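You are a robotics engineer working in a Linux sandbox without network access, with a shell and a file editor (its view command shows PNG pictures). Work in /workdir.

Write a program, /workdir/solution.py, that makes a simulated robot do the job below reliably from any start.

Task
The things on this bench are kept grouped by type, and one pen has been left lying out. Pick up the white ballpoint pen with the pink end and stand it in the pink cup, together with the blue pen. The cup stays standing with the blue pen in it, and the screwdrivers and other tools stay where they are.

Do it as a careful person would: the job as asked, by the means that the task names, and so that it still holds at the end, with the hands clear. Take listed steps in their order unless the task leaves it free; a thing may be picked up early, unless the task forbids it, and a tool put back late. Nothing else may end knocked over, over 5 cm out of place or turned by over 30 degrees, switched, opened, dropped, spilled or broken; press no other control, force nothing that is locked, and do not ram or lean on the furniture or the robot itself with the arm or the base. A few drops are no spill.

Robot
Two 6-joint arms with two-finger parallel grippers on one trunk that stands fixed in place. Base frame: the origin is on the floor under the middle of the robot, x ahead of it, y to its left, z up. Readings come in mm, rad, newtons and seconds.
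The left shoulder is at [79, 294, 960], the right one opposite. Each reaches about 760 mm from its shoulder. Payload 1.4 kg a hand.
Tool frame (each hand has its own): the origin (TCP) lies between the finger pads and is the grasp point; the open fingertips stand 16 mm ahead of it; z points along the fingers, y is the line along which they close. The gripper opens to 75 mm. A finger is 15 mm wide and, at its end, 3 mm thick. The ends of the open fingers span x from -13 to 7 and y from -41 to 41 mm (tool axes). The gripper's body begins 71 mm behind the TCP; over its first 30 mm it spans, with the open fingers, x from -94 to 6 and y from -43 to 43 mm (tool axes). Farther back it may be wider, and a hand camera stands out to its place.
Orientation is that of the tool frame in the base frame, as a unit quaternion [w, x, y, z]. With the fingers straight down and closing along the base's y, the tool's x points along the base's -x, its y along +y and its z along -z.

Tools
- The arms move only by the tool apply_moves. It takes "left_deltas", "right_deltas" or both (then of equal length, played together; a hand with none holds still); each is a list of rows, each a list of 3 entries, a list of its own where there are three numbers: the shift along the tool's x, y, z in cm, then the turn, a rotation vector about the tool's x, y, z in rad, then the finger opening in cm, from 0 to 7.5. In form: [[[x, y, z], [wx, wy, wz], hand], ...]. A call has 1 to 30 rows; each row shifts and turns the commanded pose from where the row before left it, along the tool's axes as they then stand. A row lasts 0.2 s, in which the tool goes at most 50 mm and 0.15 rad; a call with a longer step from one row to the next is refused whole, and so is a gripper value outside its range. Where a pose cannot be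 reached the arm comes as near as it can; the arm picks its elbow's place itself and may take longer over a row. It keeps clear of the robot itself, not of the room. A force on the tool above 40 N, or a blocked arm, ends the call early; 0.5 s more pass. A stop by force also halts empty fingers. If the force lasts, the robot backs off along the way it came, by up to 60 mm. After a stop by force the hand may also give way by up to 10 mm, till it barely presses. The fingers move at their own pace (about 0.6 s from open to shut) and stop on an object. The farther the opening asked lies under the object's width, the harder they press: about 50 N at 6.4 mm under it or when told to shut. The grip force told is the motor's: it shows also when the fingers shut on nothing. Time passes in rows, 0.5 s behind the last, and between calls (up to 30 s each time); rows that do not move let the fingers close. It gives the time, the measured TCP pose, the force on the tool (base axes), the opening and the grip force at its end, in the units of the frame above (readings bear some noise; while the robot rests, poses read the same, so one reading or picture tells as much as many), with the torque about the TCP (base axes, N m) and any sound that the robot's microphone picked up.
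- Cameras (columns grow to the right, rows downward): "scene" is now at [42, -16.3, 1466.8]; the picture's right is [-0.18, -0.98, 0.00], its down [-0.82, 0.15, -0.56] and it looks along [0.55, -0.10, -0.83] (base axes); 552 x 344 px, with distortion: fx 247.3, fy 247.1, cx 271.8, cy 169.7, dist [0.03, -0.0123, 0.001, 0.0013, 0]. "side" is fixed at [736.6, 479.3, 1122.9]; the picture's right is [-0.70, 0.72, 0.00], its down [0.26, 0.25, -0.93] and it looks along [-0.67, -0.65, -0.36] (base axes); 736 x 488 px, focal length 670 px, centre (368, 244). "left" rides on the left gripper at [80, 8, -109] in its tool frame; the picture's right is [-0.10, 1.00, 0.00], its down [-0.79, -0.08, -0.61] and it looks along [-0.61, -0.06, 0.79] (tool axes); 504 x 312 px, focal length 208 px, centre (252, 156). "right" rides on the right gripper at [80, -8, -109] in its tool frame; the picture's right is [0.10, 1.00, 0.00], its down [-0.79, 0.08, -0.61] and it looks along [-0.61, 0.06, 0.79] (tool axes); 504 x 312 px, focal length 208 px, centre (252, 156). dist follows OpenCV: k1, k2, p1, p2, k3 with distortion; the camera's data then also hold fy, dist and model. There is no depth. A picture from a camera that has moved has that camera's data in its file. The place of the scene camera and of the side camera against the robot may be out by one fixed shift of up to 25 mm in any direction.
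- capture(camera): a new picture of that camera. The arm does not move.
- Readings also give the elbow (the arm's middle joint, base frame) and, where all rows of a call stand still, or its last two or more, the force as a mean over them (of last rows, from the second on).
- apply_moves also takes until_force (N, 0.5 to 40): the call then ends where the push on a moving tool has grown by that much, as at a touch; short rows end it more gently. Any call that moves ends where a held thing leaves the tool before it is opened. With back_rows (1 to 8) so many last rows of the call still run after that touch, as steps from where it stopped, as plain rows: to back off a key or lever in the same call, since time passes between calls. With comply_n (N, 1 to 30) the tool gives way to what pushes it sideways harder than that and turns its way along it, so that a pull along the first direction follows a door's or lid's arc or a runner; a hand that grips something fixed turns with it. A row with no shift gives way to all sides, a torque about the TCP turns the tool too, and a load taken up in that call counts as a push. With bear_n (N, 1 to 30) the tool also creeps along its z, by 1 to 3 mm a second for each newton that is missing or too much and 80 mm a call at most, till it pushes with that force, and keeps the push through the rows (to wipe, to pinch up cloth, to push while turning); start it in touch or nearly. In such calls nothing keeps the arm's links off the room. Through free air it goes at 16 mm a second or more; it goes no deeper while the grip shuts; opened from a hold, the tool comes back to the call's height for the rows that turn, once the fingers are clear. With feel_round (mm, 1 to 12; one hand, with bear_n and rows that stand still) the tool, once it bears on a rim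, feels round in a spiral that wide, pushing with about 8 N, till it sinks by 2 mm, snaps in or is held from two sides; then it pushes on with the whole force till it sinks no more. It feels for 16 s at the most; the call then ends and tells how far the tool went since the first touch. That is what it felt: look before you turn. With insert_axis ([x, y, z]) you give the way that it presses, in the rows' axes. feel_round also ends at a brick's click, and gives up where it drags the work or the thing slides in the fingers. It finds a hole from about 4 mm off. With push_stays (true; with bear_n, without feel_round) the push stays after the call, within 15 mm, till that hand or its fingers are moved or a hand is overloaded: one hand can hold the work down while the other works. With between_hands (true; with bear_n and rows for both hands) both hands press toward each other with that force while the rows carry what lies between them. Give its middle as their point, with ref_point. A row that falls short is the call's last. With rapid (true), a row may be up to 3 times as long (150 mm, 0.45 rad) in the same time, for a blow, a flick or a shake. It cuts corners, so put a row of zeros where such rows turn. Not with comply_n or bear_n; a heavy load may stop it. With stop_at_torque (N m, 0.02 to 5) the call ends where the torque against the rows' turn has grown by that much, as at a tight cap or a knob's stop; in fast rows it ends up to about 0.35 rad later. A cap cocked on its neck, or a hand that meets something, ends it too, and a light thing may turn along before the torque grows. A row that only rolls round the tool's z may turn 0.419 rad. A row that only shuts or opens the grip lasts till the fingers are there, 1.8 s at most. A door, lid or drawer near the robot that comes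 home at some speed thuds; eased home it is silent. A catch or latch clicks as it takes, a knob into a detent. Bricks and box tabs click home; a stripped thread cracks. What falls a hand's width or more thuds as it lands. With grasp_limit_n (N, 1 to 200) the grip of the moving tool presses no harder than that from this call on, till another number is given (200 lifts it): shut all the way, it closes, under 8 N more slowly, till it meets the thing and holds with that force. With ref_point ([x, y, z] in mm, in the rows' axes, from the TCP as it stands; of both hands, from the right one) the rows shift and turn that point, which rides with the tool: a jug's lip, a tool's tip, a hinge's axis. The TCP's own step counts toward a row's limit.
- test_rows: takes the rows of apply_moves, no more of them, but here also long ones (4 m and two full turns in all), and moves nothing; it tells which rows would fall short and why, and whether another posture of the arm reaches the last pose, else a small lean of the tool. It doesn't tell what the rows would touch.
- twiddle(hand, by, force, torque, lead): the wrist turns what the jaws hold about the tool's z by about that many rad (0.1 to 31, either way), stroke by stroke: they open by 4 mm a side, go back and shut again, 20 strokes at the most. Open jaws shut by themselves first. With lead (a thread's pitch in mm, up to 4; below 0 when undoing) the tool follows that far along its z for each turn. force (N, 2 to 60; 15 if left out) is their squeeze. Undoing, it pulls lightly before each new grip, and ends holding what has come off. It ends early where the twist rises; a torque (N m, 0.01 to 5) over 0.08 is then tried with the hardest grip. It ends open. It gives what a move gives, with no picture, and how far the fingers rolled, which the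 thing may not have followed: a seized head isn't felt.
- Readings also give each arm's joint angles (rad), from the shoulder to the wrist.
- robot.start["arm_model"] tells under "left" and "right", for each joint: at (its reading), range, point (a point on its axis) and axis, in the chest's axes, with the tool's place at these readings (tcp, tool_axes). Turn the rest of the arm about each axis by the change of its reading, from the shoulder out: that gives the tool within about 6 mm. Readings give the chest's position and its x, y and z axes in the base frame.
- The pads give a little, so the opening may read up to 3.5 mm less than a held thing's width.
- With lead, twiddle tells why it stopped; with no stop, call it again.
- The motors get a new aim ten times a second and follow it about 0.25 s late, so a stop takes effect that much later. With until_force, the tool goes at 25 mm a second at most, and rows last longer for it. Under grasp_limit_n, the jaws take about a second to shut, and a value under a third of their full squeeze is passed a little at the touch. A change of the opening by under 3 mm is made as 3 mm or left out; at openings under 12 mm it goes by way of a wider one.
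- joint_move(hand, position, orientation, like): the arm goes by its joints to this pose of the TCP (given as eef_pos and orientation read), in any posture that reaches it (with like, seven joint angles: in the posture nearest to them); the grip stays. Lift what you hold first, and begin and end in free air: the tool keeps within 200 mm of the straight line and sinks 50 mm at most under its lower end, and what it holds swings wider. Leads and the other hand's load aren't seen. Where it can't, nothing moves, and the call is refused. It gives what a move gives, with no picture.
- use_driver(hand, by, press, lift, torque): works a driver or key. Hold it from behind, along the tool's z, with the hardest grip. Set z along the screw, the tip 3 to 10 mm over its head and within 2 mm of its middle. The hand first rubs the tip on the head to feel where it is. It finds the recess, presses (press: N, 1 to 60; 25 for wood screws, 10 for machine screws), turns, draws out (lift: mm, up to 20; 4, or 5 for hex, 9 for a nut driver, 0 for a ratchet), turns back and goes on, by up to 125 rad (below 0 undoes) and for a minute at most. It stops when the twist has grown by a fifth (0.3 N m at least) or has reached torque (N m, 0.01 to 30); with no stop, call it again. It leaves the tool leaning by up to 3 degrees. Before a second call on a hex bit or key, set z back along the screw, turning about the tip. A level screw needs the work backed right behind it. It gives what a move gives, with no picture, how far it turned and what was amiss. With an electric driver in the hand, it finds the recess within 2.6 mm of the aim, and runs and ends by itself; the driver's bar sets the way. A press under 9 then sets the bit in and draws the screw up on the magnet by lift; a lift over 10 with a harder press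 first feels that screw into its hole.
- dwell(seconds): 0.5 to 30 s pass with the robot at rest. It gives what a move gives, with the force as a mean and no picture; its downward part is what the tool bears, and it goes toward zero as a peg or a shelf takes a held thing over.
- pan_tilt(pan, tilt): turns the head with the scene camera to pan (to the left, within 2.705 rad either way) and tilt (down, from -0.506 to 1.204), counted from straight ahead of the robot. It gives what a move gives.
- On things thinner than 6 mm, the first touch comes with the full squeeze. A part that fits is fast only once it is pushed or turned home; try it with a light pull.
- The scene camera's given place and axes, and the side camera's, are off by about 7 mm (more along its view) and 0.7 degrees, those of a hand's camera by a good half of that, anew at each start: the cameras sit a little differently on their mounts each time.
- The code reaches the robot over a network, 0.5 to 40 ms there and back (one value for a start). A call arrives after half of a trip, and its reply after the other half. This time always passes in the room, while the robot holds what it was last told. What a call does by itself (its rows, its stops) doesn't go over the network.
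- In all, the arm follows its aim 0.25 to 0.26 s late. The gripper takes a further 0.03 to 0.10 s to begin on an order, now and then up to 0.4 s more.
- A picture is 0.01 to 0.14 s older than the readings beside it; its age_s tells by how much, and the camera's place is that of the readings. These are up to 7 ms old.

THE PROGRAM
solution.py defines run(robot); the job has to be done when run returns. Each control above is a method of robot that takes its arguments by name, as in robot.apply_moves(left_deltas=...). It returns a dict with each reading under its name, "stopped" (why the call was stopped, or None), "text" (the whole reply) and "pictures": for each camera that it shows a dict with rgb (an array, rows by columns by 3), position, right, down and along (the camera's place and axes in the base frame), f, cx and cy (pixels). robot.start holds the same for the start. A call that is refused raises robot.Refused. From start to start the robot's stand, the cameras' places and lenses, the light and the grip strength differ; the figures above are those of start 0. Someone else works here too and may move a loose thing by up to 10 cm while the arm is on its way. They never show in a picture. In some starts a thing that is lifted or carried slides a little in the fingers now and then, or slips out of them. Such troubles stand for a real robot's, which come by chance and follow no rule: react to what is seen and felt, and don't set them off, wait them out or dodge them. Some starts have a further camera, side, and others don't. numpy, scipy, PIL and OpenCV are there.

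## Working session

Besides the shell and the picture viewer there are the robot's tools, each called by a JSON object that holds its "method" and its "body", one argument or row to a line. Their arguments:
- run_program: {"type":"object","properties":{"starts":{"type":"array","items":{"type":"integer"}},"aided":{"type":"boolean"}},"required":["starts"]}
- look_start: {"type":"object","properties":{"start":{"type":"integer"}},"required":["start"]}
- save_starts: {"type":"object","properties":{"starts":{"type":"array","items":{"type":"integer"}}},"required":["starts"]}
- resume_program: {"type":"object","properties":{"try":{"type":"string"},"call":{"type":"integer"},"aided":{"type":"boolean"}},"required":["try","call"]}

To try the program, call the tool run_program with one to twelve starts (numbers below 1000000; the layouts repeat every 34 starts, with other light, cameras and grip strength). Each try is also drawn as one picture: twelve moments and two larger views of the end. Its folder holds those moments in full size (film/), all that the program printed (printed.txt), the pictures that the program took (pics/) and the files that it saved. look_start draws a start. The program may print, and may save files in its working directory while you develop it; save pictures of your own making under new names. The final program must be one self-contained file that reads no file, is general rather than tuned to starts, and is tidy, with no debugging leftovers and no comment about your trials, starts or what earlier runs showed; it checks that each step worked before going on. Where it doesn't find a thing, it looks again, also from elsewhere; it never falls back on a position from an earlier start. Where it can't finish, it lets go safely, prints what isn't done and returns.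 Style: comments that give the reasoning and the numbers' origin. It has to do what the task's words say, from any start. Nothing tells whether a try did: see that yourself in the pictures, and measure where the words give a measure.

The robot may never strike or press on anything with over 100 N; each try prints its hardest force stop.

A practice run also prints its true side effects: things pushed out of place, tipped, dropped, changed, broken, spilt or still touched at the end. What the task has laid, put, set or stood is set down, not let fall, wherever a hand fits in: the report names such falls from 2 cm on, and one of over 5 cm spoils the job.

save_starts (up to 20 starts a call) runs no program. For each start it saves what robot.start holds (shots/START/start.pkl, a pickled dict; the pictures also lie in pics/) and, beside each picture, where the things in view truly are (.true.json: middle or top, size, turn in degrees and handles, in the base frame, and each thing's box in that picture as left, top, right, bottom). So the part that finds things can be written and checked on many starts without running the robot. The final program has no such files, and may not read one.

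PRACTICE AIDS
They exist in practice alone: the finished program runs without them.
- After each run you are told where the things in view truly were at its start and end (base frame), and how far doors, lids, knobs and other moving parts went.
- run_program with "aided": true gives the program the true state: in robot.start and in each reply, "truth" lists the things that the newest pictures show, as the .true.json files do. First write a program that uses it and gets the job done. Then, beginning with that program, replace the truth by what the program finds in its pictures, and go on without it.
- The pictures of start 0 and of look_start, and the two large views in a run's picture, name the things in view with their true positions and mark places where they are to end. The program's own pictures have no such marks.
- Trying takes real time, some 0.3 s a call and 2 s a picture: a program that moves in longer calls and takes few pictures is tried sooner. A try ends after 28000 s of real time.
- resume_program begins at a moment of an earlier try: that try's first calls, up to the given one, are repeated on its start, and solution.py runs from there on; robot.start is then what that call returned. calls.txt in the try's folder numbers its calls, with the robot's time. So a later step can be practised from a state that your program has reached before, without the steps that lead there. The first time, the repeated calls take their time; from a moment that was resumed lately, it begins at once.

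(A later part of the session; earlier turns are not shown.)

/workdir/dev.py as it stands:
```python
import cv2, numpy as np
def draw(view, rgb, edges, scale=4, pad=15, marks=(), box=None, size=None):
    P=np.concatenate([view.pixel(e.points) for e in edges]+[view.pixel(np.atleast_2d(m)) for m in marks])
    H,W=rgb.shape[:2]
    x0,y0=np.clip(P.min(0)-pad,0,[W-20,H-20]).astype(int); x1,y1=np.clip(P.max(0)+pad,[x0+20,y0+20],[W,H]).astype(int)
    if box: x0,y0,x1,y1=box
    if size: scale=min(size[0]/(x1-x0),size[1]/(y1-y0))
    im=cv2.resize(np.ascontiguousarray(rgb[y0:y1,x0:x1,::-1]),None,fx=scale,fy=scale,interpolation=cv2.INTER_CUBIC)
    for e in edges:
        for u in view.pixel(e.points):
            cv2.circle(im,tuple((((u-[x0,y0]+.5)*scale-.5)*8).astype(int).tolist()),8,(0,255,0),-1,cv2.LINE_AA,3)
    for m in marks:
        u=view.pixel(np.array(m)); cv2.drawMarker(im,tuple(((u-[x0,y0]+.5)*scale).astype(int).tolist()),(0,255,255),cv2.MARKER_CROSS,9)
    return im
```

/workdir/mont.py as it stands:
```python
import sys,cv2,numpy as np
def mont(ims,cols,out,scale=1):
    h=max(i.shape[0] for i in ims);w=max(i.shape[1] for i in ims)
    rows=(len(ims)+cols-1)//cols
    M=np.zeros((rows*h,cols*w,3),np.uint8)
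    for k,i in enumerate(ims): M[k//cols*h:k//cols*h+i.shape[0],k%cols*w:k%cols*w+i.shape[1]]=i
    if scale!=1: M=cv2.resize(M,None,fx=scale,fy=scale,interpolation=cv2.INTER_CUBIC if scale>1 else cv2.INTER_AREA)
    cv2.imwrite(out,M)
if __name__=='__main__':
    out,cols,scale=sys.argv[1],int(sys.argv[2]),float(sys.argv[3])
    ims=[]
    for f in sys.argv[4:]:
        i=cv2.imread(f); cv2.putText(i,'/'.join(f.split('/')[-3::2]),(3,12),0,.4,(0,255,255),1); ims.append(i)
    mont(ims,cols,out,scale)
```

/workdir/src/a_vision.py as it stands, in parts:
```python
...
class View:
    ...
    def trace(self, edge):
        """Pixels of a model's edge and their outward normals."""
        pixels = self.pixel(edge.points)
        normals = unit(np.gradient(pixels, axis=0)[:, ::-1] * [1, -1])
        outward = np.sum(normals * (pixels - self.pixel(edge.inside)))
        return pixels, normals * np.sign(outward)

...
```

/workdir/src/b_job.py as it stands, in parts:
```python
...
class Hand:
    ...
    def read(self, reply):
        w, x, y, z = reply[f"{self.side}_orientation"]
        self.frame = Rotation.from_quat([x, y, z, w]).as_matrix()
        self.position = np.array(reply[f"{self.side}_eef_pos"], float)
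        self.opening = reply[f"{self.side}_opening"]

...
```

{"method": "run_program", "body": {
  "starts": [0,1,5,6,7,8,10,11,12,13],
  "aided": true
}}

```text
start 0: the program ran to its end; ended at 55 s after 56 calls; force stops 0; side effects: none; picture: runs/011_start0/film.png
truly, at the start (base frame, mm): ballpoint pen middle [351.0, -7.0, 768.0], turned -90.0 degrees; cup top [410.0, 150.0, 764.0], turned -90.0 degrees; gel pen middle [404.0, 162.0, 815.0], turned -96.0 degrees; near clamp screw middle [336.0, 243.0, 772.0], turned to -0.0 degrees (shut -3240.0, open 3240.0); pen cup middle [410.0, 150.0, 790.0], turned -90.0 degrees; near holder jaw middle [384.0, 250.0, 776.0], slid to 0.0 (shut -18.0, open 18.0); board holder middle [418.0, 265.0, 770.0], turned -83.0 degrees; far holder jaw middle [453.0, 258.0, 776.0], slid to 0.0 (shut -18.0, open 18.0); speaker module middle [332.0, -76.0, 771.0], turned -99.0 degrees; dropper cap middle [498.0, 107.0, 809.0], turned -90.0 degrees; foam scrap middle [447.0, 98.0, 761.0], turned -90.0 degrees; far clamp screw middle [502.0, 265.0, 772.0], turned to 0.0 degrees (shut -3240.0, open 3240.0); glue remover bottle middle [498.0, 107.0, 779.0], turned -90.0 degrees; ribbon cable middle [389.0, -83.0, 774.0], turned -99.0 degrees; phone battery middle [394.0, -86.0, 773.0], turned -99.0 degrees; opened phone middle [401.0, -87.0, 772.0], turned -99.0 degrees
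truly, at the end (base frame, mm): ballpoint pen middle [393.0, 159.0, 826.0], turned 122.0 degrees; cup top [410.0, 150.0, 764.0], turned -90.0 degrees; gel pen middle [404.0, 163.0, 815.0], turned -96.0 degrees; pen cup middle [410.0, 150.0, 790.0], turned -90.0 degrees; tape scrap middle [369.0, 127.0, 760.0], turned -90.0 degrees; dropper cap middle [498.0, 107.0, 809.0], turned -90.0 degrees; near holder jaw middle [384.0, 250.0, 776.0], slid to 0.0 (shut -18.0, open 18.0); foam scrap middle [447.0, 98.0, 761.0], turned -90.0 degrees; near clamp screw middle [336.0, 243.0, 772.0], turned to -0.0 degrees (shut -3240.0, open 3240.0); temperature down key middle [343.0, -323.0, 868.0], slid to -0.0 (shut 0.0, open 2.0); glue remover bottle middle [498.0, 107.0, 779.0], turned -90.0 degrees; wire offcut middle [481.0, 158.0, 761.0], turned -90.0 degrees; far holder jaw middle [453.0, 258.0, 776.0], slid to 0.0 (shut -18.0, open 18.0); temperature up key middle [333.0, -345.0, 868.0], slid to -0.0 (shut 0.0, open 2.0); board holder middle [418.0, 265.0, 770.0], turned -83.0 degrees; dropper cap middle [545.0, 113.0, 811.0], turned -90.0 degrees
truly, parts that move: near clamp screw turns from -3240 (shut) to 3240 (open) degrees: -0 at the start, -0 to -0 on the way, -0 at the end; near holder jaw slides from -18 (shut) to 18 (open) mm: 0 at the start, 0 to 0 on the way, 0 at the end; far holder jaw slides from -18 (shut) to 18 (open) mm: 0 at the start, 0 to 0 on the way, 0 at the end; far clamp screw turns from -3240 (shut) to 3240 (open) degrees: 0 at the start, 0 to 0 on the way, 0 at the end; leg of the blue tweezers turns from 0 (shut) to 4 (open) degrees: -0 at the start, -0 to -0 on the way, -0 at the end; temperature down key slides from 0 (shut) to 2 (open)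 mm: -0 at the start, -0 to -0 on the way, -0 at the end; air flow dial turns from 0 (shut) to 240 (open) degrees: 120 at the start, 120 to 120 on the way, 120 at the end; station power switch turns from -12 (shut) to 12 (open) degrees: 12 at the start, 12 to 12 on the way, 12 at the end
Done.

start 1: the program ran to its end; ended at 53 s after 53 calls; force stops 0; side effects: none; picture: runs/011_start1/film.png
truly, at the start (base frame, mm): ballpoint pen middle [351.0, -107.0, 768.0], turned -90.0 degrees; cup top [410.0, 50.0, 764.0], turned -90.0 degrees; gel pen middle [404.0, 62.0, 815.0], turned -96.0 degrees; ribbon cable middle [389.0, -183.0, 774.0], turned -99.0 degrees; near clamp screw middle [336.0, 143.0, 772.0], turned to -0.0 degrees (shut -3240.0, open 3240.0); speaker module middle [332.0, -176.0, 771.0], turned -99.0 degrees; phone battery middle [394.0, -186.0, 773.0], turned -99.0 degrees; opened phone middle [401.0, -187.0, 772.0], turned -99.0 degrees; near holder jaw middle [384.0, 150.0, 776.0], slid to 0.0 (shut -18.0, open 18.0); repair mat middle [401.0, -174.0, 761.0], turned -88.0 degrees; board cover middle [456.0, -196.0, 779.0], turned -99.0 degrees; pen cup middle [410.0, 50.0, 790.0], turned -90.0 degrees; volume key middle [408.0, -250.0, 764.0], turned -90.0 degrees; board holder middle [418.0, 165.0, 770.0], turned -83.0 degrees; leg of the blue tweezers middle [336.0, -292.0, 768.0], turned to -0.0 degrees (shut 0.0, open 4.0); phone back cover middle [461.0, -144.0, 767.0], turned -87.0 degrees
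truly, at the end (base frame, mm): ballpoint pen middle [392.0, 58.0, 826.0], turned 176.0 degrees; cup top [410.0, 50.0, 764.0], turned -90.0 degrees; gel pen middle [405.0, 63.0, 814.0], turned -97.0 degrees; pen cup middle [410.0, 50.0, 790.0], turned -90.0 degrees; tape scrap middle [369.0, 27.0, 760.0], turned -90.0 degrees; dropper cap middle [498.0, 7.0, 809.0], turned -90.0 degrees; near holder jaw middle [384.0, 150.0, 776.0], slid to 0.0 (shut -18.0, open 18.0); near clamp screw middle [336.0, 143.0, 772.0], turned to -0.0 degrees (shut -3240.0, open 3240.0); far holder jaw middle [453.0, 158.0, 776.0], slid to 0.0 (shut -18.0, open 18.0); wire offcut middle [481.0, 58.0, 761.0], turned -90.0 degrees; glue remover bottle middle [498.0, 7.0, 779.0], turned -90.0 degrees; board holder middle [418.0, 165.0, 770.0], turned -83.0 degrees; dropper cap middle [545.0, 13.0, 811.0], turned -90.0 degrees; pry tool middle [548.0, -53.0, 820.0], turned -84.0 degrees; double-sided tape roll middle [539.0, -44.0, 803.0], turned -114.0 degrees; far clamp screw middle [502.0, 165.0, 772.0], turned to 0.0 degrees (shut -3240.0, open 3240.0)
truly, parts that move: near clamp screw turns from -3240 (shut) to 3240 (open) degrees: -0 at the start, -0 to -0 on the way, -0 at the end; near holder jaw slides from -18 (shut) to 18 (open) mm: 0 at the start, 0 to 0 on the way, 0 at the end; leg of the blue tweezers turns from 0 (shut) to 4 (open) degrees: -0 at the start, -0 to -0 on the way, -0 at the end; temperature down key slides from 0 (shut) to 2 (open) mm: -0 at the start, -0 to -0 on the way, -0 at the end; far holder jaw slides from -18 (shut) to 18 (open) mm: 0 at the start, 0 to 0 on the way, 0 at the end; far clamp screw turns from -3240 (shut) to 3240 (open) degrees: 0 at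 the start, 0 to 0 on the way, 0 at the end
Done.

start 5: the program ran to its end; ended at 1 s after 1 calls; force stops 0; side effects: none; picture: runs/011_start5/film.png
truly, at the start (base frame, mm): ballpoint pen middle [301.0, -57.0, 768.0], turned -90.0 degrees; cup top [360.0, 100.0, 764.0], turned -90.0 degrees; gel pen middle [354.0, 113.0, 815.0], turned -96.0 degrees; near holder jaw middle [334.0, 200.0, 776.0], slid to 0.0 (shut -18.0, open 18.0); near clamp screw middle [286.0, 193.0, 772.0], turned to -0.0 degrees (shut -3240.0, open 3240.0); far holder jaw middle [403.0, 208.0, 776.0], slid to 0.0 (shut -18.0, open 18.0); board holder middle [367.0, 215.0, 770.0], turned -83.0 degrees; pen cup middle [360.0, 100.0, 790.0], turned -90.0 degrees; ribbon cable middle [339.0, -133.0, 774.0], turned -99.0 degrees; phone battery middle [344.0, -136.0, 773.0], turned -99.0 degrees; speaker module middle [282.0, -126.0, 771.0], turned -99.0 degrees; far clamp screw middle [452.0, 215.0, 772.0], turned to 0.0 degrees (shut -3240.0, open 3240.0); opened phone middle [351.0, -137.0, 772.0], turned -99.0 degrees; glue tube middle [503.0, -105.0, 867.0], turned -90.0 degrees; repair mat middle [351.0, -124.0, 761.0], turned -88.0 degrees; board cover middle [406.0, -146.0, 779.0], turned -99.0 degrees
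truly, at the end (base frame, mm): ballpoint pen middle [301.0, -57.0, 768.0], turned -90.0 degrees; cup top [360.0, 100.0, 764.0], turned -90.0 degrees; gel pen middle [354.0, 113.0, 815.0], turned -96.0 degrees; near holder jaw middle [334.0, 200.0, 776.0], slid to 0.0 (shut -18.0, open 18.0); near clamp screw middle [286.0, 193.0, 772.0], turned to -0.0 degrees (shut -3240.0, open 3240.0); far holder jaw middle [403.0, 208.0, 776.0], slid to 0.0 (shut -18.0, open 18.0); board holder middle [367.0, 215.0, 770.0], turned -83.0 degrees; pen cup middle [360.0, 100.0, 790.0], turned -90.0 degrees; ribbon cable middle [339.0, -133.0, 774.0], turned -99.0 degrees; phone battery middle [344.0, -136.0, 773.0], turned -99.0 degrees; speaker module middle [282.0, -126.0, 771.0], turned -99.0 degrees; far clamp screw middle [452.0, 215.0, 772.0], turned to 0.0 degrees (shut -3240.0, open 3240.0); opened phone middle [351.0, -137.0, 772.0], turned -99.0 degrees; glue tube middle [503.0, -105.0, 867.0], turned -90.0 degrees; repair mat middle [351.0, -124.0, 761.0], turned -88.0 degrees; board cover middle [406.0, -146.0, 779.0], turned -99.0 degrees
truly, parts that move: near holder jaw slides from -18 (shut) to 18 (open) mm: 0 at the start, 0 to 0 on the way, 0 at the end; near clamp screw turns from -3240 (shut) to 3240 (open) degrees: -0 at the start, -0 to -0 on the way, -0 at the end; far holder jaw slides from -18 (shut) to 18 (open) mm: 0 at the start, 0 to 0 on the way, 0 at the end; far clamp screw turns from -3240 (shut) to 3240 (open) degrees: 0 at the start, 0 to 0 on the way, 0 at the end
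Traceback (most recent call last):

start 6: the program ran to its end; ended at 1 s after 1 calls; force stops 0; side effects: none; picture: runs/011_start6/film.png
truly, at the start (base frame, mm): ballpoint pen middle [351.0, -107.0, 768.0], turned -90.0 degrees; cup top [410.0, 50.0, 764.0], turned -90.0 degrees; ribbon cable middle [389.0, -183.0, 774.0], turned -99.0 degrees; speaker module middle [332.0, -176.0, 771.0], turned -99.0 degrees; phone battery middle [394.0, -186.0, 773.0], turned -99.0 degrees; opened phone middle [401.0, -187.0, 772.0], turned -99.0 degrees; gel pen middle [404.0, 62.0, 815.0], turned -96.0 degrees; repair mat middle [401.0, -174.0, 761.0], turned -88.0 degrees; board cover middle [456.0, -196.0, 779.0], turned -99.0 degrees; volume key middle [408.0, -250.0, 764.0], turned -90.0 degrees; near clamp screw middle [336.0, 143.0, 772.0], turned to -0.0 degrees (shut -3240.0, open 3240.0); leg of the blue tweezers middle [336.0, -292.0, 768.0], turned to -0.0 degrees (shut 0.0, open 4.0); precision screwdriver middle [426.0, -281.0, 768.0], turned -90.0 degrees; phone back cover middle [461.0, -144.0, 767.0], turned -87.0 degrees; glue tube middle [553.0, -155.0, 867.0], turned -90.0 degrees; tweezers middle [344.0, -287.0, 768.0], turned -123.0 degrees
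truly, at the end (base frame, mm): ballpoint pen middle [351.0, -107.0, 768.0], turned -90.0 degrees; cup top [410.0, 50.0, 764.0], turned -90.0 degrees; ribbon cable middle [389.0, -183.0, 774.0], turned -99.0 degrees; speaker module middle [332.0, -176.0, 771.0], turned -99.0 degrees; phone battery middle [394.0, -186.0, 773.0], turned -99.0 degrees; opened phone middle [401.0, -187.0, 772.0], turned -99.0 degrees; gel pen middle [404.0, 62.0, 815.0], turned -96.0 degrees; repair mat middle [401.0, -174.0, 761.0], turned -88.0 degrees; board cover middle [456.0, -196.0, 779.0], turned -99.0 degrees; volume key middle [408.0, -250.0, 764.0], turned -90.0 degrees; near clamp screw middle [336.0, 143.0, 772.0], turned to -0.0 degrees (shut -3240.0, open 3240.0); leg of the blue tweezers middle [336.0, -292.0, 768.0], turned to -0.0 degrees (shut 0.0, open 4.0); precision screwdriver middle [426.0, -281.0, 768.0], turned -90.0 degrees; phone back cover middle [461.0, -144.0, 767.0], turned -87.0 degrees; glue tube middle [553.0, -155.0, 867.0], turned -90.0 degrees; tweezers middle [344.0, -287.0, 768.0], turned -123.0 degrees
truly, parts that move: near clamp screw turns from -3240 (shut) to 3240 (open) degrees: -0 at the start, -0 to -0 on the way, -0 at the end; leg of the blue tweezers turns from 0 (shut) to 4 (open) degrees: -0 at the start, -0 to -0 on the way, -0 at the end
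Traceback (most recent call last):

start 7: the program ran to its end; ended at 55 s after 54 calls; force stops 0; side effects: none; picture: runs/011_start7/film.png
truly, at the start (base frame, mm): ballpoint pen middle [301.0, -57.0, 768.0], turned -90.0 degrees; cup top [360.0, 100.0, 764.0], turned -90.0 degrees; ribbon cable middle [339.0, -133.0, 774.0], turned -99.0 degrees; phone battery middle [344.0, -136.0, 773.0], turned -99.0 degrees; speaker module middle [282.0, -126.0, 771.0], turned -99.0 degrees; opened phone middle [351.0, -137.0, 772.0], turned -99.0 degrees; gel pen middle [354.0, 113.0, 815.0], turned -96.0 degrees; repair mat middle [351.0, -124.0, 761.0], turned -88.0 degrees; board cover middle [406.0, -146.0, 779.0], turned -99.0 degrees; glue tube middle [503.0, -105.0, 867.0], turned -90.0 degrees; volume key middle [358.0, -200.0, 764.0], turned -90.0 degrees; phone back cover middle [412.0, -93.0, 767.0], turned -87.0 degrees; cross screwdriver middle [503.0, -168.0, 849.0], turned -90.0 degrees; sim tray middle [415.0, -71.0, 765.0], turned -104.0 degrees; pen cup middle [360.0, 100.0, 790.0], turned -90.0 degrees; flat screwdriver middle [509.0, -57.0, 845.0], turned -90.0 degrees
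truly, at the end (base frame, mm): ballpoint pen middle [343.0, 109.0, 826.0], turned 178.0 degrees; cup top [360.0, 100.0, 764.0], turned -90.0 degrees; gel pen middle [355.0, 113.0, 815.0], turned -96.0 degrees; pen cup middle [360.0, 100.0, 790.0], turned -90.0 degrees; tape scrap middle [319.0, 77.0, 760.0], turned -90.0 degrees; near holder jaw middle [334.0, 200.0, 776.0], slid to 0.0 (shut -18.0, open 18.0); dropper cap middle [448.0, 57.0, 809.0], turned -90.0 degrees; near clamp screw middle [286.0, 193.0, 772.0], turned to -0.0 degrees (shut -3240.0, open 3240.0); foam scrap middle [397.0, 48.0, 761.0], turned -90.0 degrees; far holder jaw middle [403.0, 208.0, 776.0], slid to 0.0 (shut -18.0, open 18.0); board holder middle [367.0, 215.0, 770.0], turned -83.0 degrees; wire offcut middle [431.0, 108.0, 761.0], turned -90.0 degrees; glue remover bottle middle [448.0, 57.0, 779.0], turned -90.0 degrees; temperature down key middle [293.0, -373.0, 868.0], slid to -0.0 (shut 0.0, open 2.0); dropper cap middle [495.0, 63.0, 811.0], turned -90.0 degrees; pry tool middle [498.0, -3.0, 820.0], turned -84.0 degrees
truly, parts that move: leg of the blue tweezers turns from 0 (shut) to 4 (open) degrees: -0 at the start, -0 to -0 on the way, -0 at the end; air flow dial turns from 0 (shut) to 240 (open) degrees: 120 at the start, 120 to 120 on the way, 120 at the end; pump dish slides from 0 (shut) to 7 (open) mm: -0 at the start, -0 to -0 on the way, -0 at the end; near holder jaw slides from -18 (shut) to 18 (open) mm: 0 at the start, 0 to 0 on the way, 0 at the end; near clamp screw turns from -3240 (shut) to 3240 (open) degrees: -0 at the start, -0 to -0 on the way, -0 at the end; far holder jaw slides from -18 (shut) to 18 (open) mm: 0 at the start, 0 to 0 on the way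, 0 at the end; far clamp screw turns from -3240 (shut) to 3240 (open) degrees: 0 at the start, 0 to 0 on the way, 0 at the end; temperature down key slides from 0 (shut) to 2 (open) mm: -0 at the start, -0 to -0 on the way, -0 at the end
Done.

start 8: the program ran to its end; ended at 57 s after 61 calls; force stops 0; side effects: none; picture: runs/011_start8/film.png
truly, at the start (base frame, mm): ballpoint pen middle [351.0, -107.0, 768.0], turned -90.0 degrees; cup top [410.0, 50.0, 764.0], turned -90.0 degrees; gel pen middle [404.0, 62.0, 815.0], turned -96.0 degrees; speaker module middle [332.0, -176.0, 771.0], turned -99.0 degrees; near clamp screw middle [336.0, 143.0, 772.0], turned to -0.0 degrees (shut -3240.0, open 3240.0); ribbon cable middle [389.0, -183.0, 774.0], turned -99.0 degrees; phone battery middle [394.0, -186.0, 773.0], turned -99.0 degrees; near holder jaw middle [384.0, 150.0, 776.0], slid to 0.0 (shut -18.0, open 18.0); opened phone middle [401.0, -187.0, 772.0], turned -99.0 degrees; pen cup middle [410.0, 50.0, 790.0], turned -90.0 degrees; repair mat middle [401.0, -174.0, 761.0], turned -88.0 degrees; board holder middle [418.0, 165.0, 770.0], turned -83.0 degrees; leg of the blue tweezers middle [336.0, -292.0, 768.0], turned to -0.0 degrees (shut 0.0, open 4.0); board cover middle [456.0, -196.0, 779.0], turned -99.0 degrees; far holder jaw middle [453.0, 158.0, 776.0], slid to 0.0 (shut -18.0, open 18.0); tweezers middle [344.0, -287.0, 768.0], turned -123.0 degrees
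truly, at the end (base frame, mm): ballpoint pen middle [393.0, 59.0, 826.0], turned 85.0 degrees; cup top [410.0, 50.0, 764.0], turned -90.0 degrees; gel pen middle [405.0, 63.0, 815.0], turned -94.0 degrees; pen cup middle [410.0, 50.0, 790.0], turned -90.0 degrees; tape scrap middle [369.0, 27.0, 760.0], turned -90.0 degrees; dropper cap middle [498.0, 7.0, 809.0], turned -90.0 degrees; near holder jaw middle [384.0, 150.0, 776.0], slid to 0.0 (shut -18.0, open 18.0); near clamp screw middle [336.0, 143.0, 772.0], turned to -0.0 degrees (shut -3240.0, open 3240.0); wire offcut middle [481.0, 58.0, 761.0], turned -90.0 degrees; glue remover bottle middle [498.0, 7.0, 779.0], turned -90.0 degrees; far holder jaw middle [453.0, 158.0, 776.0], slid to 0.0 (shut -18.0, open 18.0); board holder middle [418.0, 165.0, 770.0], turned -83.0 degrees; dropper cap middle [545.0, 13.0, 811.0], turned -90.0 degrees; pry tool middle [548.0, -53.0, 820.0], turned -84.0 degrees; double-sided tape roll middle [539.0, -44.0, 803.0], turned -114.0 degrees; flux bottle middle [545.0, 13.0, 780.0], turned -90.0 degrees
truly, parts that move: near clamp screw turns from -3240 (shut) to 3240 (open) degrees: -0 at the start, -0 to -0 on the way, -0 at the end; near holder jaw slides from -18 (shut) to 18 (open) mm: 0 at the start, 0 to 0 on the way, 0 at the end; leg of the blue tweezers turns from 0 (shut) to 4 (open) degrees: -0 at the start, -0 to -0 on the way, -0 at the end; far holder jaw slides from -18 (shut) to 18 (open) mm: 0 at the start, 0 to 0 on the way, 0 at the end; far clamp screw turns from -3240 (shut) to 3240 (open) degrees: 0 at the start, 0 to 0 on the way, 0 at the end
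Done.

start 10: the program ran to its end; ended at 60 s after 63 calls; force stops 0; side effects: none; picture: runs/011_start10/film.png
truly, at the start (base frame, mm): ballpoint pen middle [351.0, -107.0, 768.0], turned -90.0 degrees; cup top [410.0, 50.0, 764.0], turned -90.0 degrees; speaker module middle [332.0, -176.0, 771.0], turned -99.0 degrees; ribbon cable middle [389.0, -183.0, 774.0], turned -99.0 degrees; phone battery middle [394.0, -186.0, 773.0], turned -99.0 degrees; opened phone middle [401.0, -187.0, 772.0], turned -99.0 degrees; gel pen middle [404.0, 62.0, 815.0], turned -96.0 degrees; leg of the blue tweezers middle [336.0, -292.0, 768.0], turned to -0.0 degrees (shut 0.0, open 4.0); volume key middle [408.0, -250.0, 764.0], turned -90.0 degrees; tweezers middle [344.0, -287.0, 768.0], turned -123.0 degrees; repair mat middle [401.0, -174.0, 761.0], turned -88.0 degrees; temperature down key middle [343.0, -423.0, 868.0], slid to -0.0 (shut 0.0, open 2.0); board cover middle [456.0, -196.0, 779.0], turned -99.0 degrees; near clamp screw middle [336.0, 143.0, 772.0], turned to -0.0 degrees (shut -3240.0, open 3240.0); precision screwdriver middle [426.0, -281.0, 768.0], turned -90.0 degrees; cross screwdriver middle [553.0, -218.0, 849.0], turned -90.0 degrees
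truly, at the end (base frame, mm): ballpoint pen middle [392.0, 58.0, 826.0], turned 82.0 degrees; cup top [410.0, 50.0, 764.0], turned -90.0 degrees; gel pen middle [404.0, 62.0, 815.0], turned -98.0 degrees; pen cup middle [410.0, 50.0, 790.0], turned -90.0 degrees; tape scrap middle [369.0, 27.0, 760.0], turned -90.0 degrees; near holder jaw middle [384.0, 150.0, 776.0], slid to 0.0 (shut -18.0, open 18.0); dropper cap middle [498.0, 7.0, 809.0], turned -90.0 degrees; near clamp screw middle [336.0, 143.0, 772.0], turned to -0.0 degrees (shut -3240.0, open 3240.0); far holder jaw middle [453.0, 158.0, 776.0], slid to 0.0 (shut -18.0, open 18.0); wire offcut middle [481.0, 58.0, 761.0], turned -90.0 degrees; board holder middle [418.0, 165.0, 770.0], turned -83.0 degrees; glue remover bottle middle [498.0, 7.0, 779.0], turned -90.0 degrees; dropper cap middle [545.0, 13.0, 811.0], turned -90.0 degrees; pry tool middle [548.0, -53.0, 820.0], turned -84.0 degrees; far clamp screw middle [502.0, 165.0, 772.0], turned to 0.0 degrees (shut -3240.0, open 3240.0); double-sided tape roll middle [539.0, -44.0, 803.0], turned -114.0 degrees
truly, parts that move: leg of the blue tweezers turns from 0 (shut) to 4 (open) degrees: -0 at the start, -0 to -0 on the way, -0 at the end; temperature down key slides from 0 (shut) to 2 (open) mm: -0 at the start, -0 to -0 on the way, -0 at the end; near clamp screw turns from -3240 (shut) to 3240 (open) degrees: -0 at the start, -0 to -0 on the way, -0 at the end; near holder jaw slides from -18 (shut) to 18 (open) mm: 0 at the start, 0 to 0 on the way, 0 at the end; far holder jaw slides from -18 (shut) to 18 (open) mm: 0 at the start, 0 to 0 on the way, 0 at the end; far clamp screw turns from -3240 (shut) to 3240 (open) degrees: 0 at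 the start, 0 to 0 on the way, 0 at the end
Done.

start 11: the program ran to its end; ended at 57 s after 54 calls; force stops 0; side effects: none; picture: runs/011_start11/film.png
truly, at the start (base frame, mm): ballpoint pen middle [301.0, -57.0, 768.0], turned -90.0 degrees; cup top [360.0, 100.0, 764.0], turned -90.0 degrees; gel pen middle [354.0, 113.0, 815.0], turned -96.0 degrees; cross screwdriver middle [503.0, -168.0, 849.0], turned -90.0 degrees; pentalobe screwdriver middle [502.0, -191.0, 842.0], turned -90.0 degrees; tri-point screwdriver middle [502.0, -213.0, 842.0], turned -90.0 degrees; near holder jaw middle [334.0, 200.0, 776.0], slid to 0.0 (shut -18.0, open 18.0); board cover middle [406.0, -146.0, 779.0], turned -99.0 degrees; ribbon cable middle [339.0, -133.0, 774.0], turned -99.0 degrees; glue tube middle [503.0, -105.0, 867.0], turned -90.0 degrees; phone battery middle [344.0, -136.0, 773.0], turned -99.0 degrees; opened phone middle [351.0, -137.0, 772.0], turned -99.0 degrees; far holder jaw middle [403.0, 208.0, 776.0], slid to 0.0 (shut -18.0, open 18.0); near clamp screw middle [286.0, 193.0, 772.0], turned to -0.0 degrees (shut -3240.0, open 3240.0); six-lobe screwdriver middle [532.0, -170.0, 858.0], turned -90.0 degrees; board holder middle [368.0, 215.0, 770.0], turned -83.0 degrees
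truly, at the end (base frame, mm): ballpoint pen middle [343.0, 109.0, 826.0], turned 99.0 degrees; cup top [360.0, 100.0, 764.0], turned -90.0 degrees; gel pen middle [355.0, 113.0, 815.0], turned -93.0 degrees; pen cup middle [360.0, 100.0, 790.0], turned -90.0 degrees; tape scrap middle [319.0, 77.0, 760.0], turned -90.0 degrees; dropper cap middle [448.0, 57.0, 809.0], turned -90.0 degrees; near holder jaw middle [334.0, 200.0, 776.0], slid to 0.0 (shut -18.0, open 18.0); near clamp screw middle [286.0, 193.0, 772.0], turned to -0.0 degrees (shut -3240.0, open 3240.0); foam scrap middle [397.0, 48.0, 761.0], turned -90.0 degrees; wire offcut middle [431.0, 108.0, 761.0], turned -90.0 degrees; glue remover bottle middle [448.0, 57.0, 779.0], turned -90.0 degrees; far holder jaw middle [403.0, 208.0, 776.0], slid to 0.0 (shut -18.0, open 18.0); board holder middle [368.0, 215.0, 770.0], turned -83.0 degrees; dropper cap middle [495.0, 63.0, 811.0], turned -90.0 degrees; temperature down key middle [293.0, -373.0, 868.0], slid to -0.0 (shut 0.0, open 2.0); pry tool middle [498.0, -3.0, 820.0], turned -84.0 degrees
truly, parts that move: near holder jaw slides from -18 (shut) to 18 (open) mm: 0 at the start, 0 to 0 on the way, 0 at the end; far holder jaw slides from -18 (shut) to 18 (open) mm: 0 at the start, 0 to 0 on the way, 0 at the end; near clamp screw turns from -3240 (shut) to 3240 (open) degrees: -0 at the start, -0 to -0 on the way, -0 at the end; leg of the blue tweezers turns from 0 (shut) to 4 (open) degrees: -0 at the start, -0 to -0 on the way, -0 at the end; temperature down key slides from 0 (shut) to 2 (open) mm: -0 at the start, -0 to -0 on the way, -0 at the end; temperature up key slides from 0 (shut) to 2 (open) mm: -0 at the start, -0 to -0 on the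 way, -0 at the end; air flow dial turns from 0 (shut) to 240 (open) degrees: 120 at the start, 120 to 120 on the way, 120 at the end; warm preset key slides from 0 (shut) to 2 (open) mm: -0 at the start, -0 to -0 on the way, -0 at the end
Done.

start 12: the program ran to its end; ended at 73 s after 74 calls; force stops 0; side effects: white pen is still touched; picture: runs/011_start12/film.png
truly, at the start (base frame, mm): ballpoint pen middle [351.0, -107.0, 768.0], turned -90.0 degrees; cup top [410.0, 50.0, 764.0], turned -90.0 degrees; gel pen middle [404.0, 62.0, 815.0], turned -96.0 degrees; near clamp screw middle [336.0, 143.0, 772.0], turned to -0.0 degrees (shut -3240.0, open 3240.0); near holder jaw middle [384.0, 150.0, 776.0], slid to 0.0 (shut -18.0, open 18.0); pen cup middle [410.0, 50.0, 790.0], turned -90.0 degrees; board holder middle [418.0, 165.0, 770.0], turned -83.0 degrees; far holder jaw middle [453.0, 158.0, 776.0], slid to 0.0 (shut -18.0, open 18.0); foam scrap middle [447.0, -2.0, 761.0], turned -90.0 degrees; speaker module middle [332.0, -176.0, 771.0], turned -99.0 degrees; dropper cap middle [498.0, 7.0, 809.0], turned -90.0 degrees; wire offcut middle [481.0, 58.0, 761.0], turned -90.0 degrees; ribbon cable middle [389.0, -183.0, 774.0], turned -99.0 degrees; phone battery middle [394.0, -186.0, 773.0], turned -99.0 degrees; far clamp screw middle [502.0, 165.0, 772.0], turned to 0.0 degrees (shut -3240.0, open 3240.0); glue remover bottle middle [498.0, 7.0, 779.0], turned -90.0 degrees
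truly, at the end (base frame, mm): ballpoint pen middle [370.0, 78.0, 986.0], turned 85.0 degrees; cup top [410.0, 50.0, 764.0], turned -90.0 degrees; gel pen middle [404.0, 62.0, 815.0], turned -96.0 degrees; speaker module middle [332.0, -176.0, 771.0], turned -99.0 degrees; ribbon cable middle [389.0, -184.0, 774.0], turned -99.0 degrees; phone battery middle [394.0, -186.0, 773.0], turned -99.0 degrees; leg of the blue tweezers middle [336.0, -292.0, 768.0], turned to -0.0 degrees (shut 0.0, open 4.0); temperature down key middle [343.0, -423.0, 868.0], slid to -0.0 (shut 0.0, open 2.0); tweezers middle [344.0, -287.0, 768.0], turned -123.0 degrees; opened phone middle [401.0, -187.0, 772.0], turned -99.0 degrees; pen cup middle [410.0, 50.0, 790.0], turned -90.0 degrees; repair mat middle [401.0, -174.0, 761.0], turned -88.0 degrees; temperature up key middle [333.0, -445.0, 868.0], slid to -0.0 (shut 0.0, open 2.0); precision screwdriver middle [426.0, -281.0, 768.0], turned -90.0 degrees; near holder jaw middle [384.0, 150.0, 776.0], slid to 0.0 (shut -18.0, open 18.0); board cover middle [456.0, -196.0, 779.0], turned -99.0 degrees
truly, parts that move: near clamp screw turns from -3240 (shut) to 3240 (open) degrees: -0 at the start, -0 to -0 on the way, -0 at the end; near holder jaw slides from -18 (shut) to 18 (open) mm: 0 at the start, 0 to 0 on the way, 0 at the end; far holder jaw slides from -18 (shut) to 18 (open) mm: 0 at the start, 0 to 0 on the way, 0 at the end; far clamp screw turns from -3240 (shut) to 3240 (open) degrees: 0 at the start, 0 to 0 on the way, 0 at the end; leg of the blue tweezers turns from 0 (shut) to 4 (open) degrees: -0 at the start, -0 to -0 on the way, -0 at the end; temperature down key slides from 0 (shut) to 2 (open) mm: -0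 at the start, -0 to -0 on the way, -0 at the end; air flow dial turns from 0 (shut) to 240 (open) degrees: 120 at the start, 120 to 120 on the way, 120 at the end; temperature up key slides from 0 (shut) to 2 (open) mm: -0 at the start, -0 to -0 on the way, -0 at the end
Setback: the cup is not where it was
Setback: the cup is not where it was
Setback: the cup is not where it was
Setback: the cup is not where it was

start 13: the program ran to its end; ended at 58 s after 57 calls; force stops 0; side effects: none; picture: runs/011_start13/film.png
truly, at the start (base frame, mm): ballpoint pen middle [301.0, -57.0, 768.0], turned -90.0 degrees; cup top [360.0, 100.0, 764.0], turned -90.0 degrees; gel pen middle [354.0, 113.0, 815.0], turned -96.0 degrees; ribbon cable middle [339.0, -133.0, 774.0], turned -99.0 degrees; phone battery middle [344.0, -136.0, 773.0], turned -99.0 degrees; speaker module middle [282.0, -126.0, 771.0], turned -99.0 degrees; opened phone middle [351.0, -137.0, 772.0], turned -99.0 degrees; repair mat middle [351.0, -124.0, 761.0], turned -88.0 degrees; glue tube middle [503.0, -105.0, 867.0], turned -90.0 degrees; board cover middle [406.0, -146.0, 779.0], turned -99.0 degrees; phone back cover middle [412.0, -93.0, 767.0], turned -87.0 degrees; sim tray middle [415.0, -71.0, 765.0], turned -104.0 degrees; flat screwdriver middle [509.0, -57.0, 845.0], turned -90.0 degrees; near clamp screw middle [286.0, 193.0, 772.0], turned to -0.0 degrees (shut -3240.0, open 3240.0); pen cup middle [360.0, 100.0, 790.0], turned -90.0 degrees; near holder jaw middle [334.0, 200.0, 776.0], slid to 0.0 (shut -18.0, open 18.0)
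truly, at the end (base frame, mm): ballpoint pen middle [341.0, 106.0, 826.0], turned -141.0 degrees; cup top [360.0, 100.0, 764.0], turned -90.0 degrees; gel pen middle [355.0, 113.0, 814.0], turned -93.0 degrees; pen cup middle [360.0, 100.0, 790.0], turned -90.0 degrees; tape scrap middle [319.0, 77.0, 760.0], turned -90.0 degrees; dropper cap middle [448.0, 57.0, 809.0], turned -90.0 degrees; near holder jaw middle [334.0, 200.0, 776.0], slid to 0.0 (shut -18.0, open 18.0); near clamp screw middle [286.0, 193.0, 772.0], turned to -0.0 degrees (shut -3240.0, open 3240.0); wire offcut middle [431.0, 108.0, 761.0], turned -90.0 degrees; glue remover bottle middle [448.0, 57.0, 779.0], turned -90.0 degrees; far holder jaw middle [403.0, 208.0, 776.0], slid to 0.0 (shut -18.0, open 18.0); board holder middle [367.0, 215.0, 770.0], turned -83.0 degrees; dropper cap middle [495.0, 63.0, 811.0], turned -90.0 degrees; temperature down key middle [293.0, -373.0, 868.0], slid to -0.0 (shut 0.0, open 2.0); pry tool middle [498.0, -3.0, 820.0], turned -84.0 degrees; double-sided tape roll middle [489.0, 6.0, 803.0], turned -114.0 degrees
truly, parts that move: near clamp screw turns from -3240 (shut) to 3240 (open) degrees: -0 at the start, -0 to -0 on the way, -0 at the end; near holder jaw slides from -18 (shut) to 18 (open) mm: 0 at the start, 0 to 0 on the way, 0 at the end; leg of the blue tweezers turns from 0 (shut) to 4 (open) degrees: -0 at the start, -0 to -0 on the way, -0 at the end; temperature down key slides from 0 (shut) to 2 (open) mm: -0 at the start, -0 to -0 on the way, -0 at the end; temperature up key slides from 0 (shut) to 2 (open) mm: -0 at the start, -0 to -0 on the way, -0 at the end; air flow dial turns from 0 (shut) to 240 (open) degrees: 120 at the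 start, 120 to 120 on the way, 120 at the end; pump dish slides from 0 (shut) to 7 (open) mm: -0 at the start, -0 to -0 on the way, -0 at the end; warm preset key slides from 0 (shut) to 2 (open) mm: -0 at the start, -0 to -0 on the way, -0 at the end
Done.
```

```bash
cd /workdir && cp -r src src_v1 && tail -n 6 runs/011_start5/trace.txt | cut -c1-150; cat > summ.py <<'E'
import sys,glob,re
for d in sorted(sum((glob.glob(f'runs/{int(a):03d}_*') for a in sys.argv[1:]),[])):
    t=open(d+'/trace.txt').read()
    miss=re.findall(r'miss \[(.*?)\]',t); 
    g=re.findall(r'grip Pen\(end=array\(\[(.*?)\]\), axis=array\(\[(.*?)\]',t,re.S)
    import numpy as np
    gs=[f"{np.fromstring(a,sep=',').round(0)[[0,2]]} {np.degrees(np.arcsin(np.fromstring(b,sep=',')[0])):.0f}deg" for a,b in g]
    print(d[5:],'miss',[' '.join(m.split()) for m in miss],'grip',gs[:3],'slide',[round(float(x),1) if x!='None' else x for x in re.findall(r'find_slide (\S+)',t)][:8],'blue',[(round(float(np.degrees(np.arctan2(*np.fromstring(b,sep=',')[1::-1])))) if b else None) for b in re.findall(r'find_blue_pen (?:\[(.*?)\]|None)',t)][:3],'leant' if 'leant' in t else '','OOR' if 'out of reach' in t else '', 'lastz',re.findall(r'PEN=\[\S+ \S+ (\S+)\]\S*/(\d+) [^\n]*\n(?:   [^\n]*\n)*  #\d+ t\S+ [lr] n2 [^\n]*op3[12]\.',t)[-1:])
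E
python3 summ.py 11; grep -n "find_cup\|Setback" runs/011_start12/trace.txt | head; python3 show.py -f 11s12:9,11 11s0:9
```

```text
           ~~~~~~~~~~~~^^
Refused: 7.5200000000000005 is not a number from 0 to 7.5
011_start0 miss ['2.8 -1.5 -3.5'] grip ['[ -6. -15.] 20deg'] slide [0.0, 0.2, 0.5, 0.8, 0.2, -0.2] blue [126]   lastz [('836.0', '7')]
011_start1 miss ['-0.7 -1.8 3.5'] grip ['[-8. -3.] 19deg'] slide [5.0, 0.0, -0.2, -0.2, 0.2, 0.0] blue [126]   lastz [('836.0', '7')]
011_start10 miss ['-5.2 0.8 4.7', '-2.2 -0.1 0.6'] grip ['[-14.  -8.] 26deg'] slide [1.5, 0.8, 0.2, 0.2, 0.2, 0.8] blue [126]   lastz [('835.0', '8')]
011_start11 miss ['1.7 -0.3 -2.1'] grip ['[-10. -14.] 23deg'] slide [-1.5, 0.2, -0.2, 0.0, 0.0, 0.0] blue [126]   lastz [('835.0', '6')]
011_start12 miss ['-8.7 -2.7 10.8', '-0.7 0.3 3.5'] grip ['[-10.  -6.] 21deg', '[-10.  -7.] 21deg', '[-10.  -7.] 21deg'] slide [1.2, -0.2, 0.0, 0.2] blue []  OOR lastz []
011_start13 miss ['2. 1.5 -2.'] grip ['[ -4. -16.] 14deg'] slide [-1.2, -0.8, -0.2, 0.2, -0.5, -1.0] blue [126]   lastz [('835.0', '6')]
011_start5 miss [] grip [] slide [] blue []   lastz []
011_start6 miss [] grip [] slide [] blue []   lastz []
011_start7 miss ['-3.3 -1.7 4.8'] grip ['[-11.  -3.] 20deg'] slide [3.8, 0.0, 0.0, -0.2, 0.0, 0.0] blue [126]   lastz [('835.0', '7')]
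011_start8 miss ['3.1 1.1 -10.', '-0. 1.1 -3.7'] grip ['[ -7. -15.] 17deg'] slide [0.2, -0.8, -0.2, -0.2, -0.2, -0.2] blue [126]   lastz [('837.0', '8')]
3:   > find_cup rim [420.0, 59.1, 828.2] axis [-0.025, -0.029, 0.999]
61:   > find_cup None
62:Setback: the cup is not where it was
76:   > find_cup None
77:Setback: the cup is not where it was
91:   > find_cup None
92:Setback: the cup is not where it was
106:   > find_cup None
107:Setback: the cup is not where it was
```

View /workdir/v/a.png

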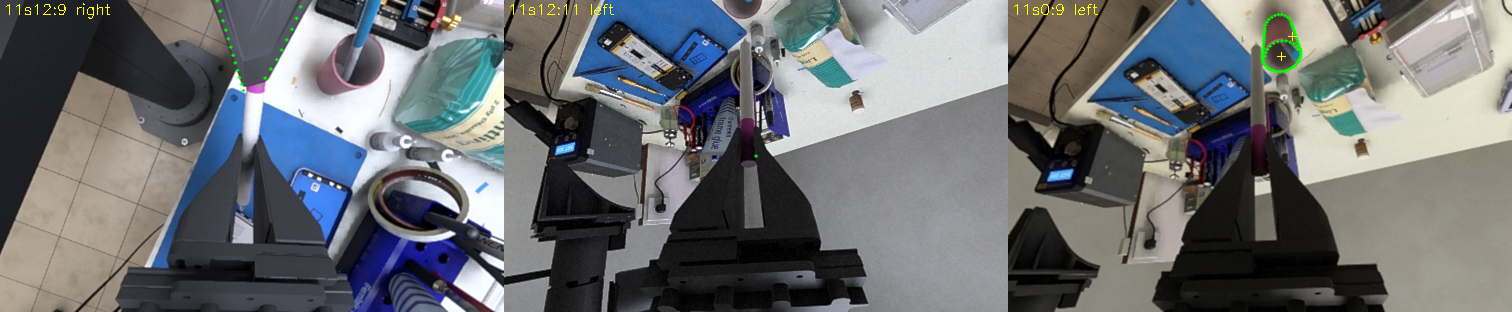

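```bash
cd /workdir && sed -n '48,61p' runs/011_start12/trace.txt | sed 's/ CUP=.*//' | cut -c1-250; grep -h "test" runs/011_*/trace.txt | grep -v "every row" | cut -c1-150 | head -8
```

```text
  #32 t33.2 r n2 [350.9, -69.8, 891.3] F[1.6, 0.6, -1.4] op34.2 
  #33 t34.4 r n3 [357.7, -97.8, 929.4] F[0.0, 2.3, -4.6] op34.2 
  #34 t37.3 r n12 [294.8, -209.3, 1004.8] F[3.0, 0.5, 0.6] op34.2 
  #35 test every row is in reach
  #36 t40.5 l n13 [348.5, -49.8, 945.4] F[-4.0, 5.3, -1.6] op9.3 
  #37 CAP10 left PEN=[354.0, -76.0, 895.0]/69.0/12
   > find_slide 1.25
   > find_held_pen end [352.1, -54.5, 955.8] axis [0.073, -0.097, -0.993] tip [362.4, -68.1, 816.9]
   grip Pen(end=array([-10.20355748,  -0.09880469,  -6.3400732 ]), axis=array([0.36634737, 0.00292322, 0.93047357]))
  #38 t41.6 l n3 [325.2, -33.7, 987.1] F[0.6, 0.6, -2.0] op9.3 
  #39 test every row is in reach
  #40 t43.8 l n8 [359.0, 98.8, 1031.2] F[1.4, -0.2, -0.8] op9.3 
  #41 CAP11 left PEN=[370.0, 77.0, 984.0]/86.0/13
   > find_cup None
```

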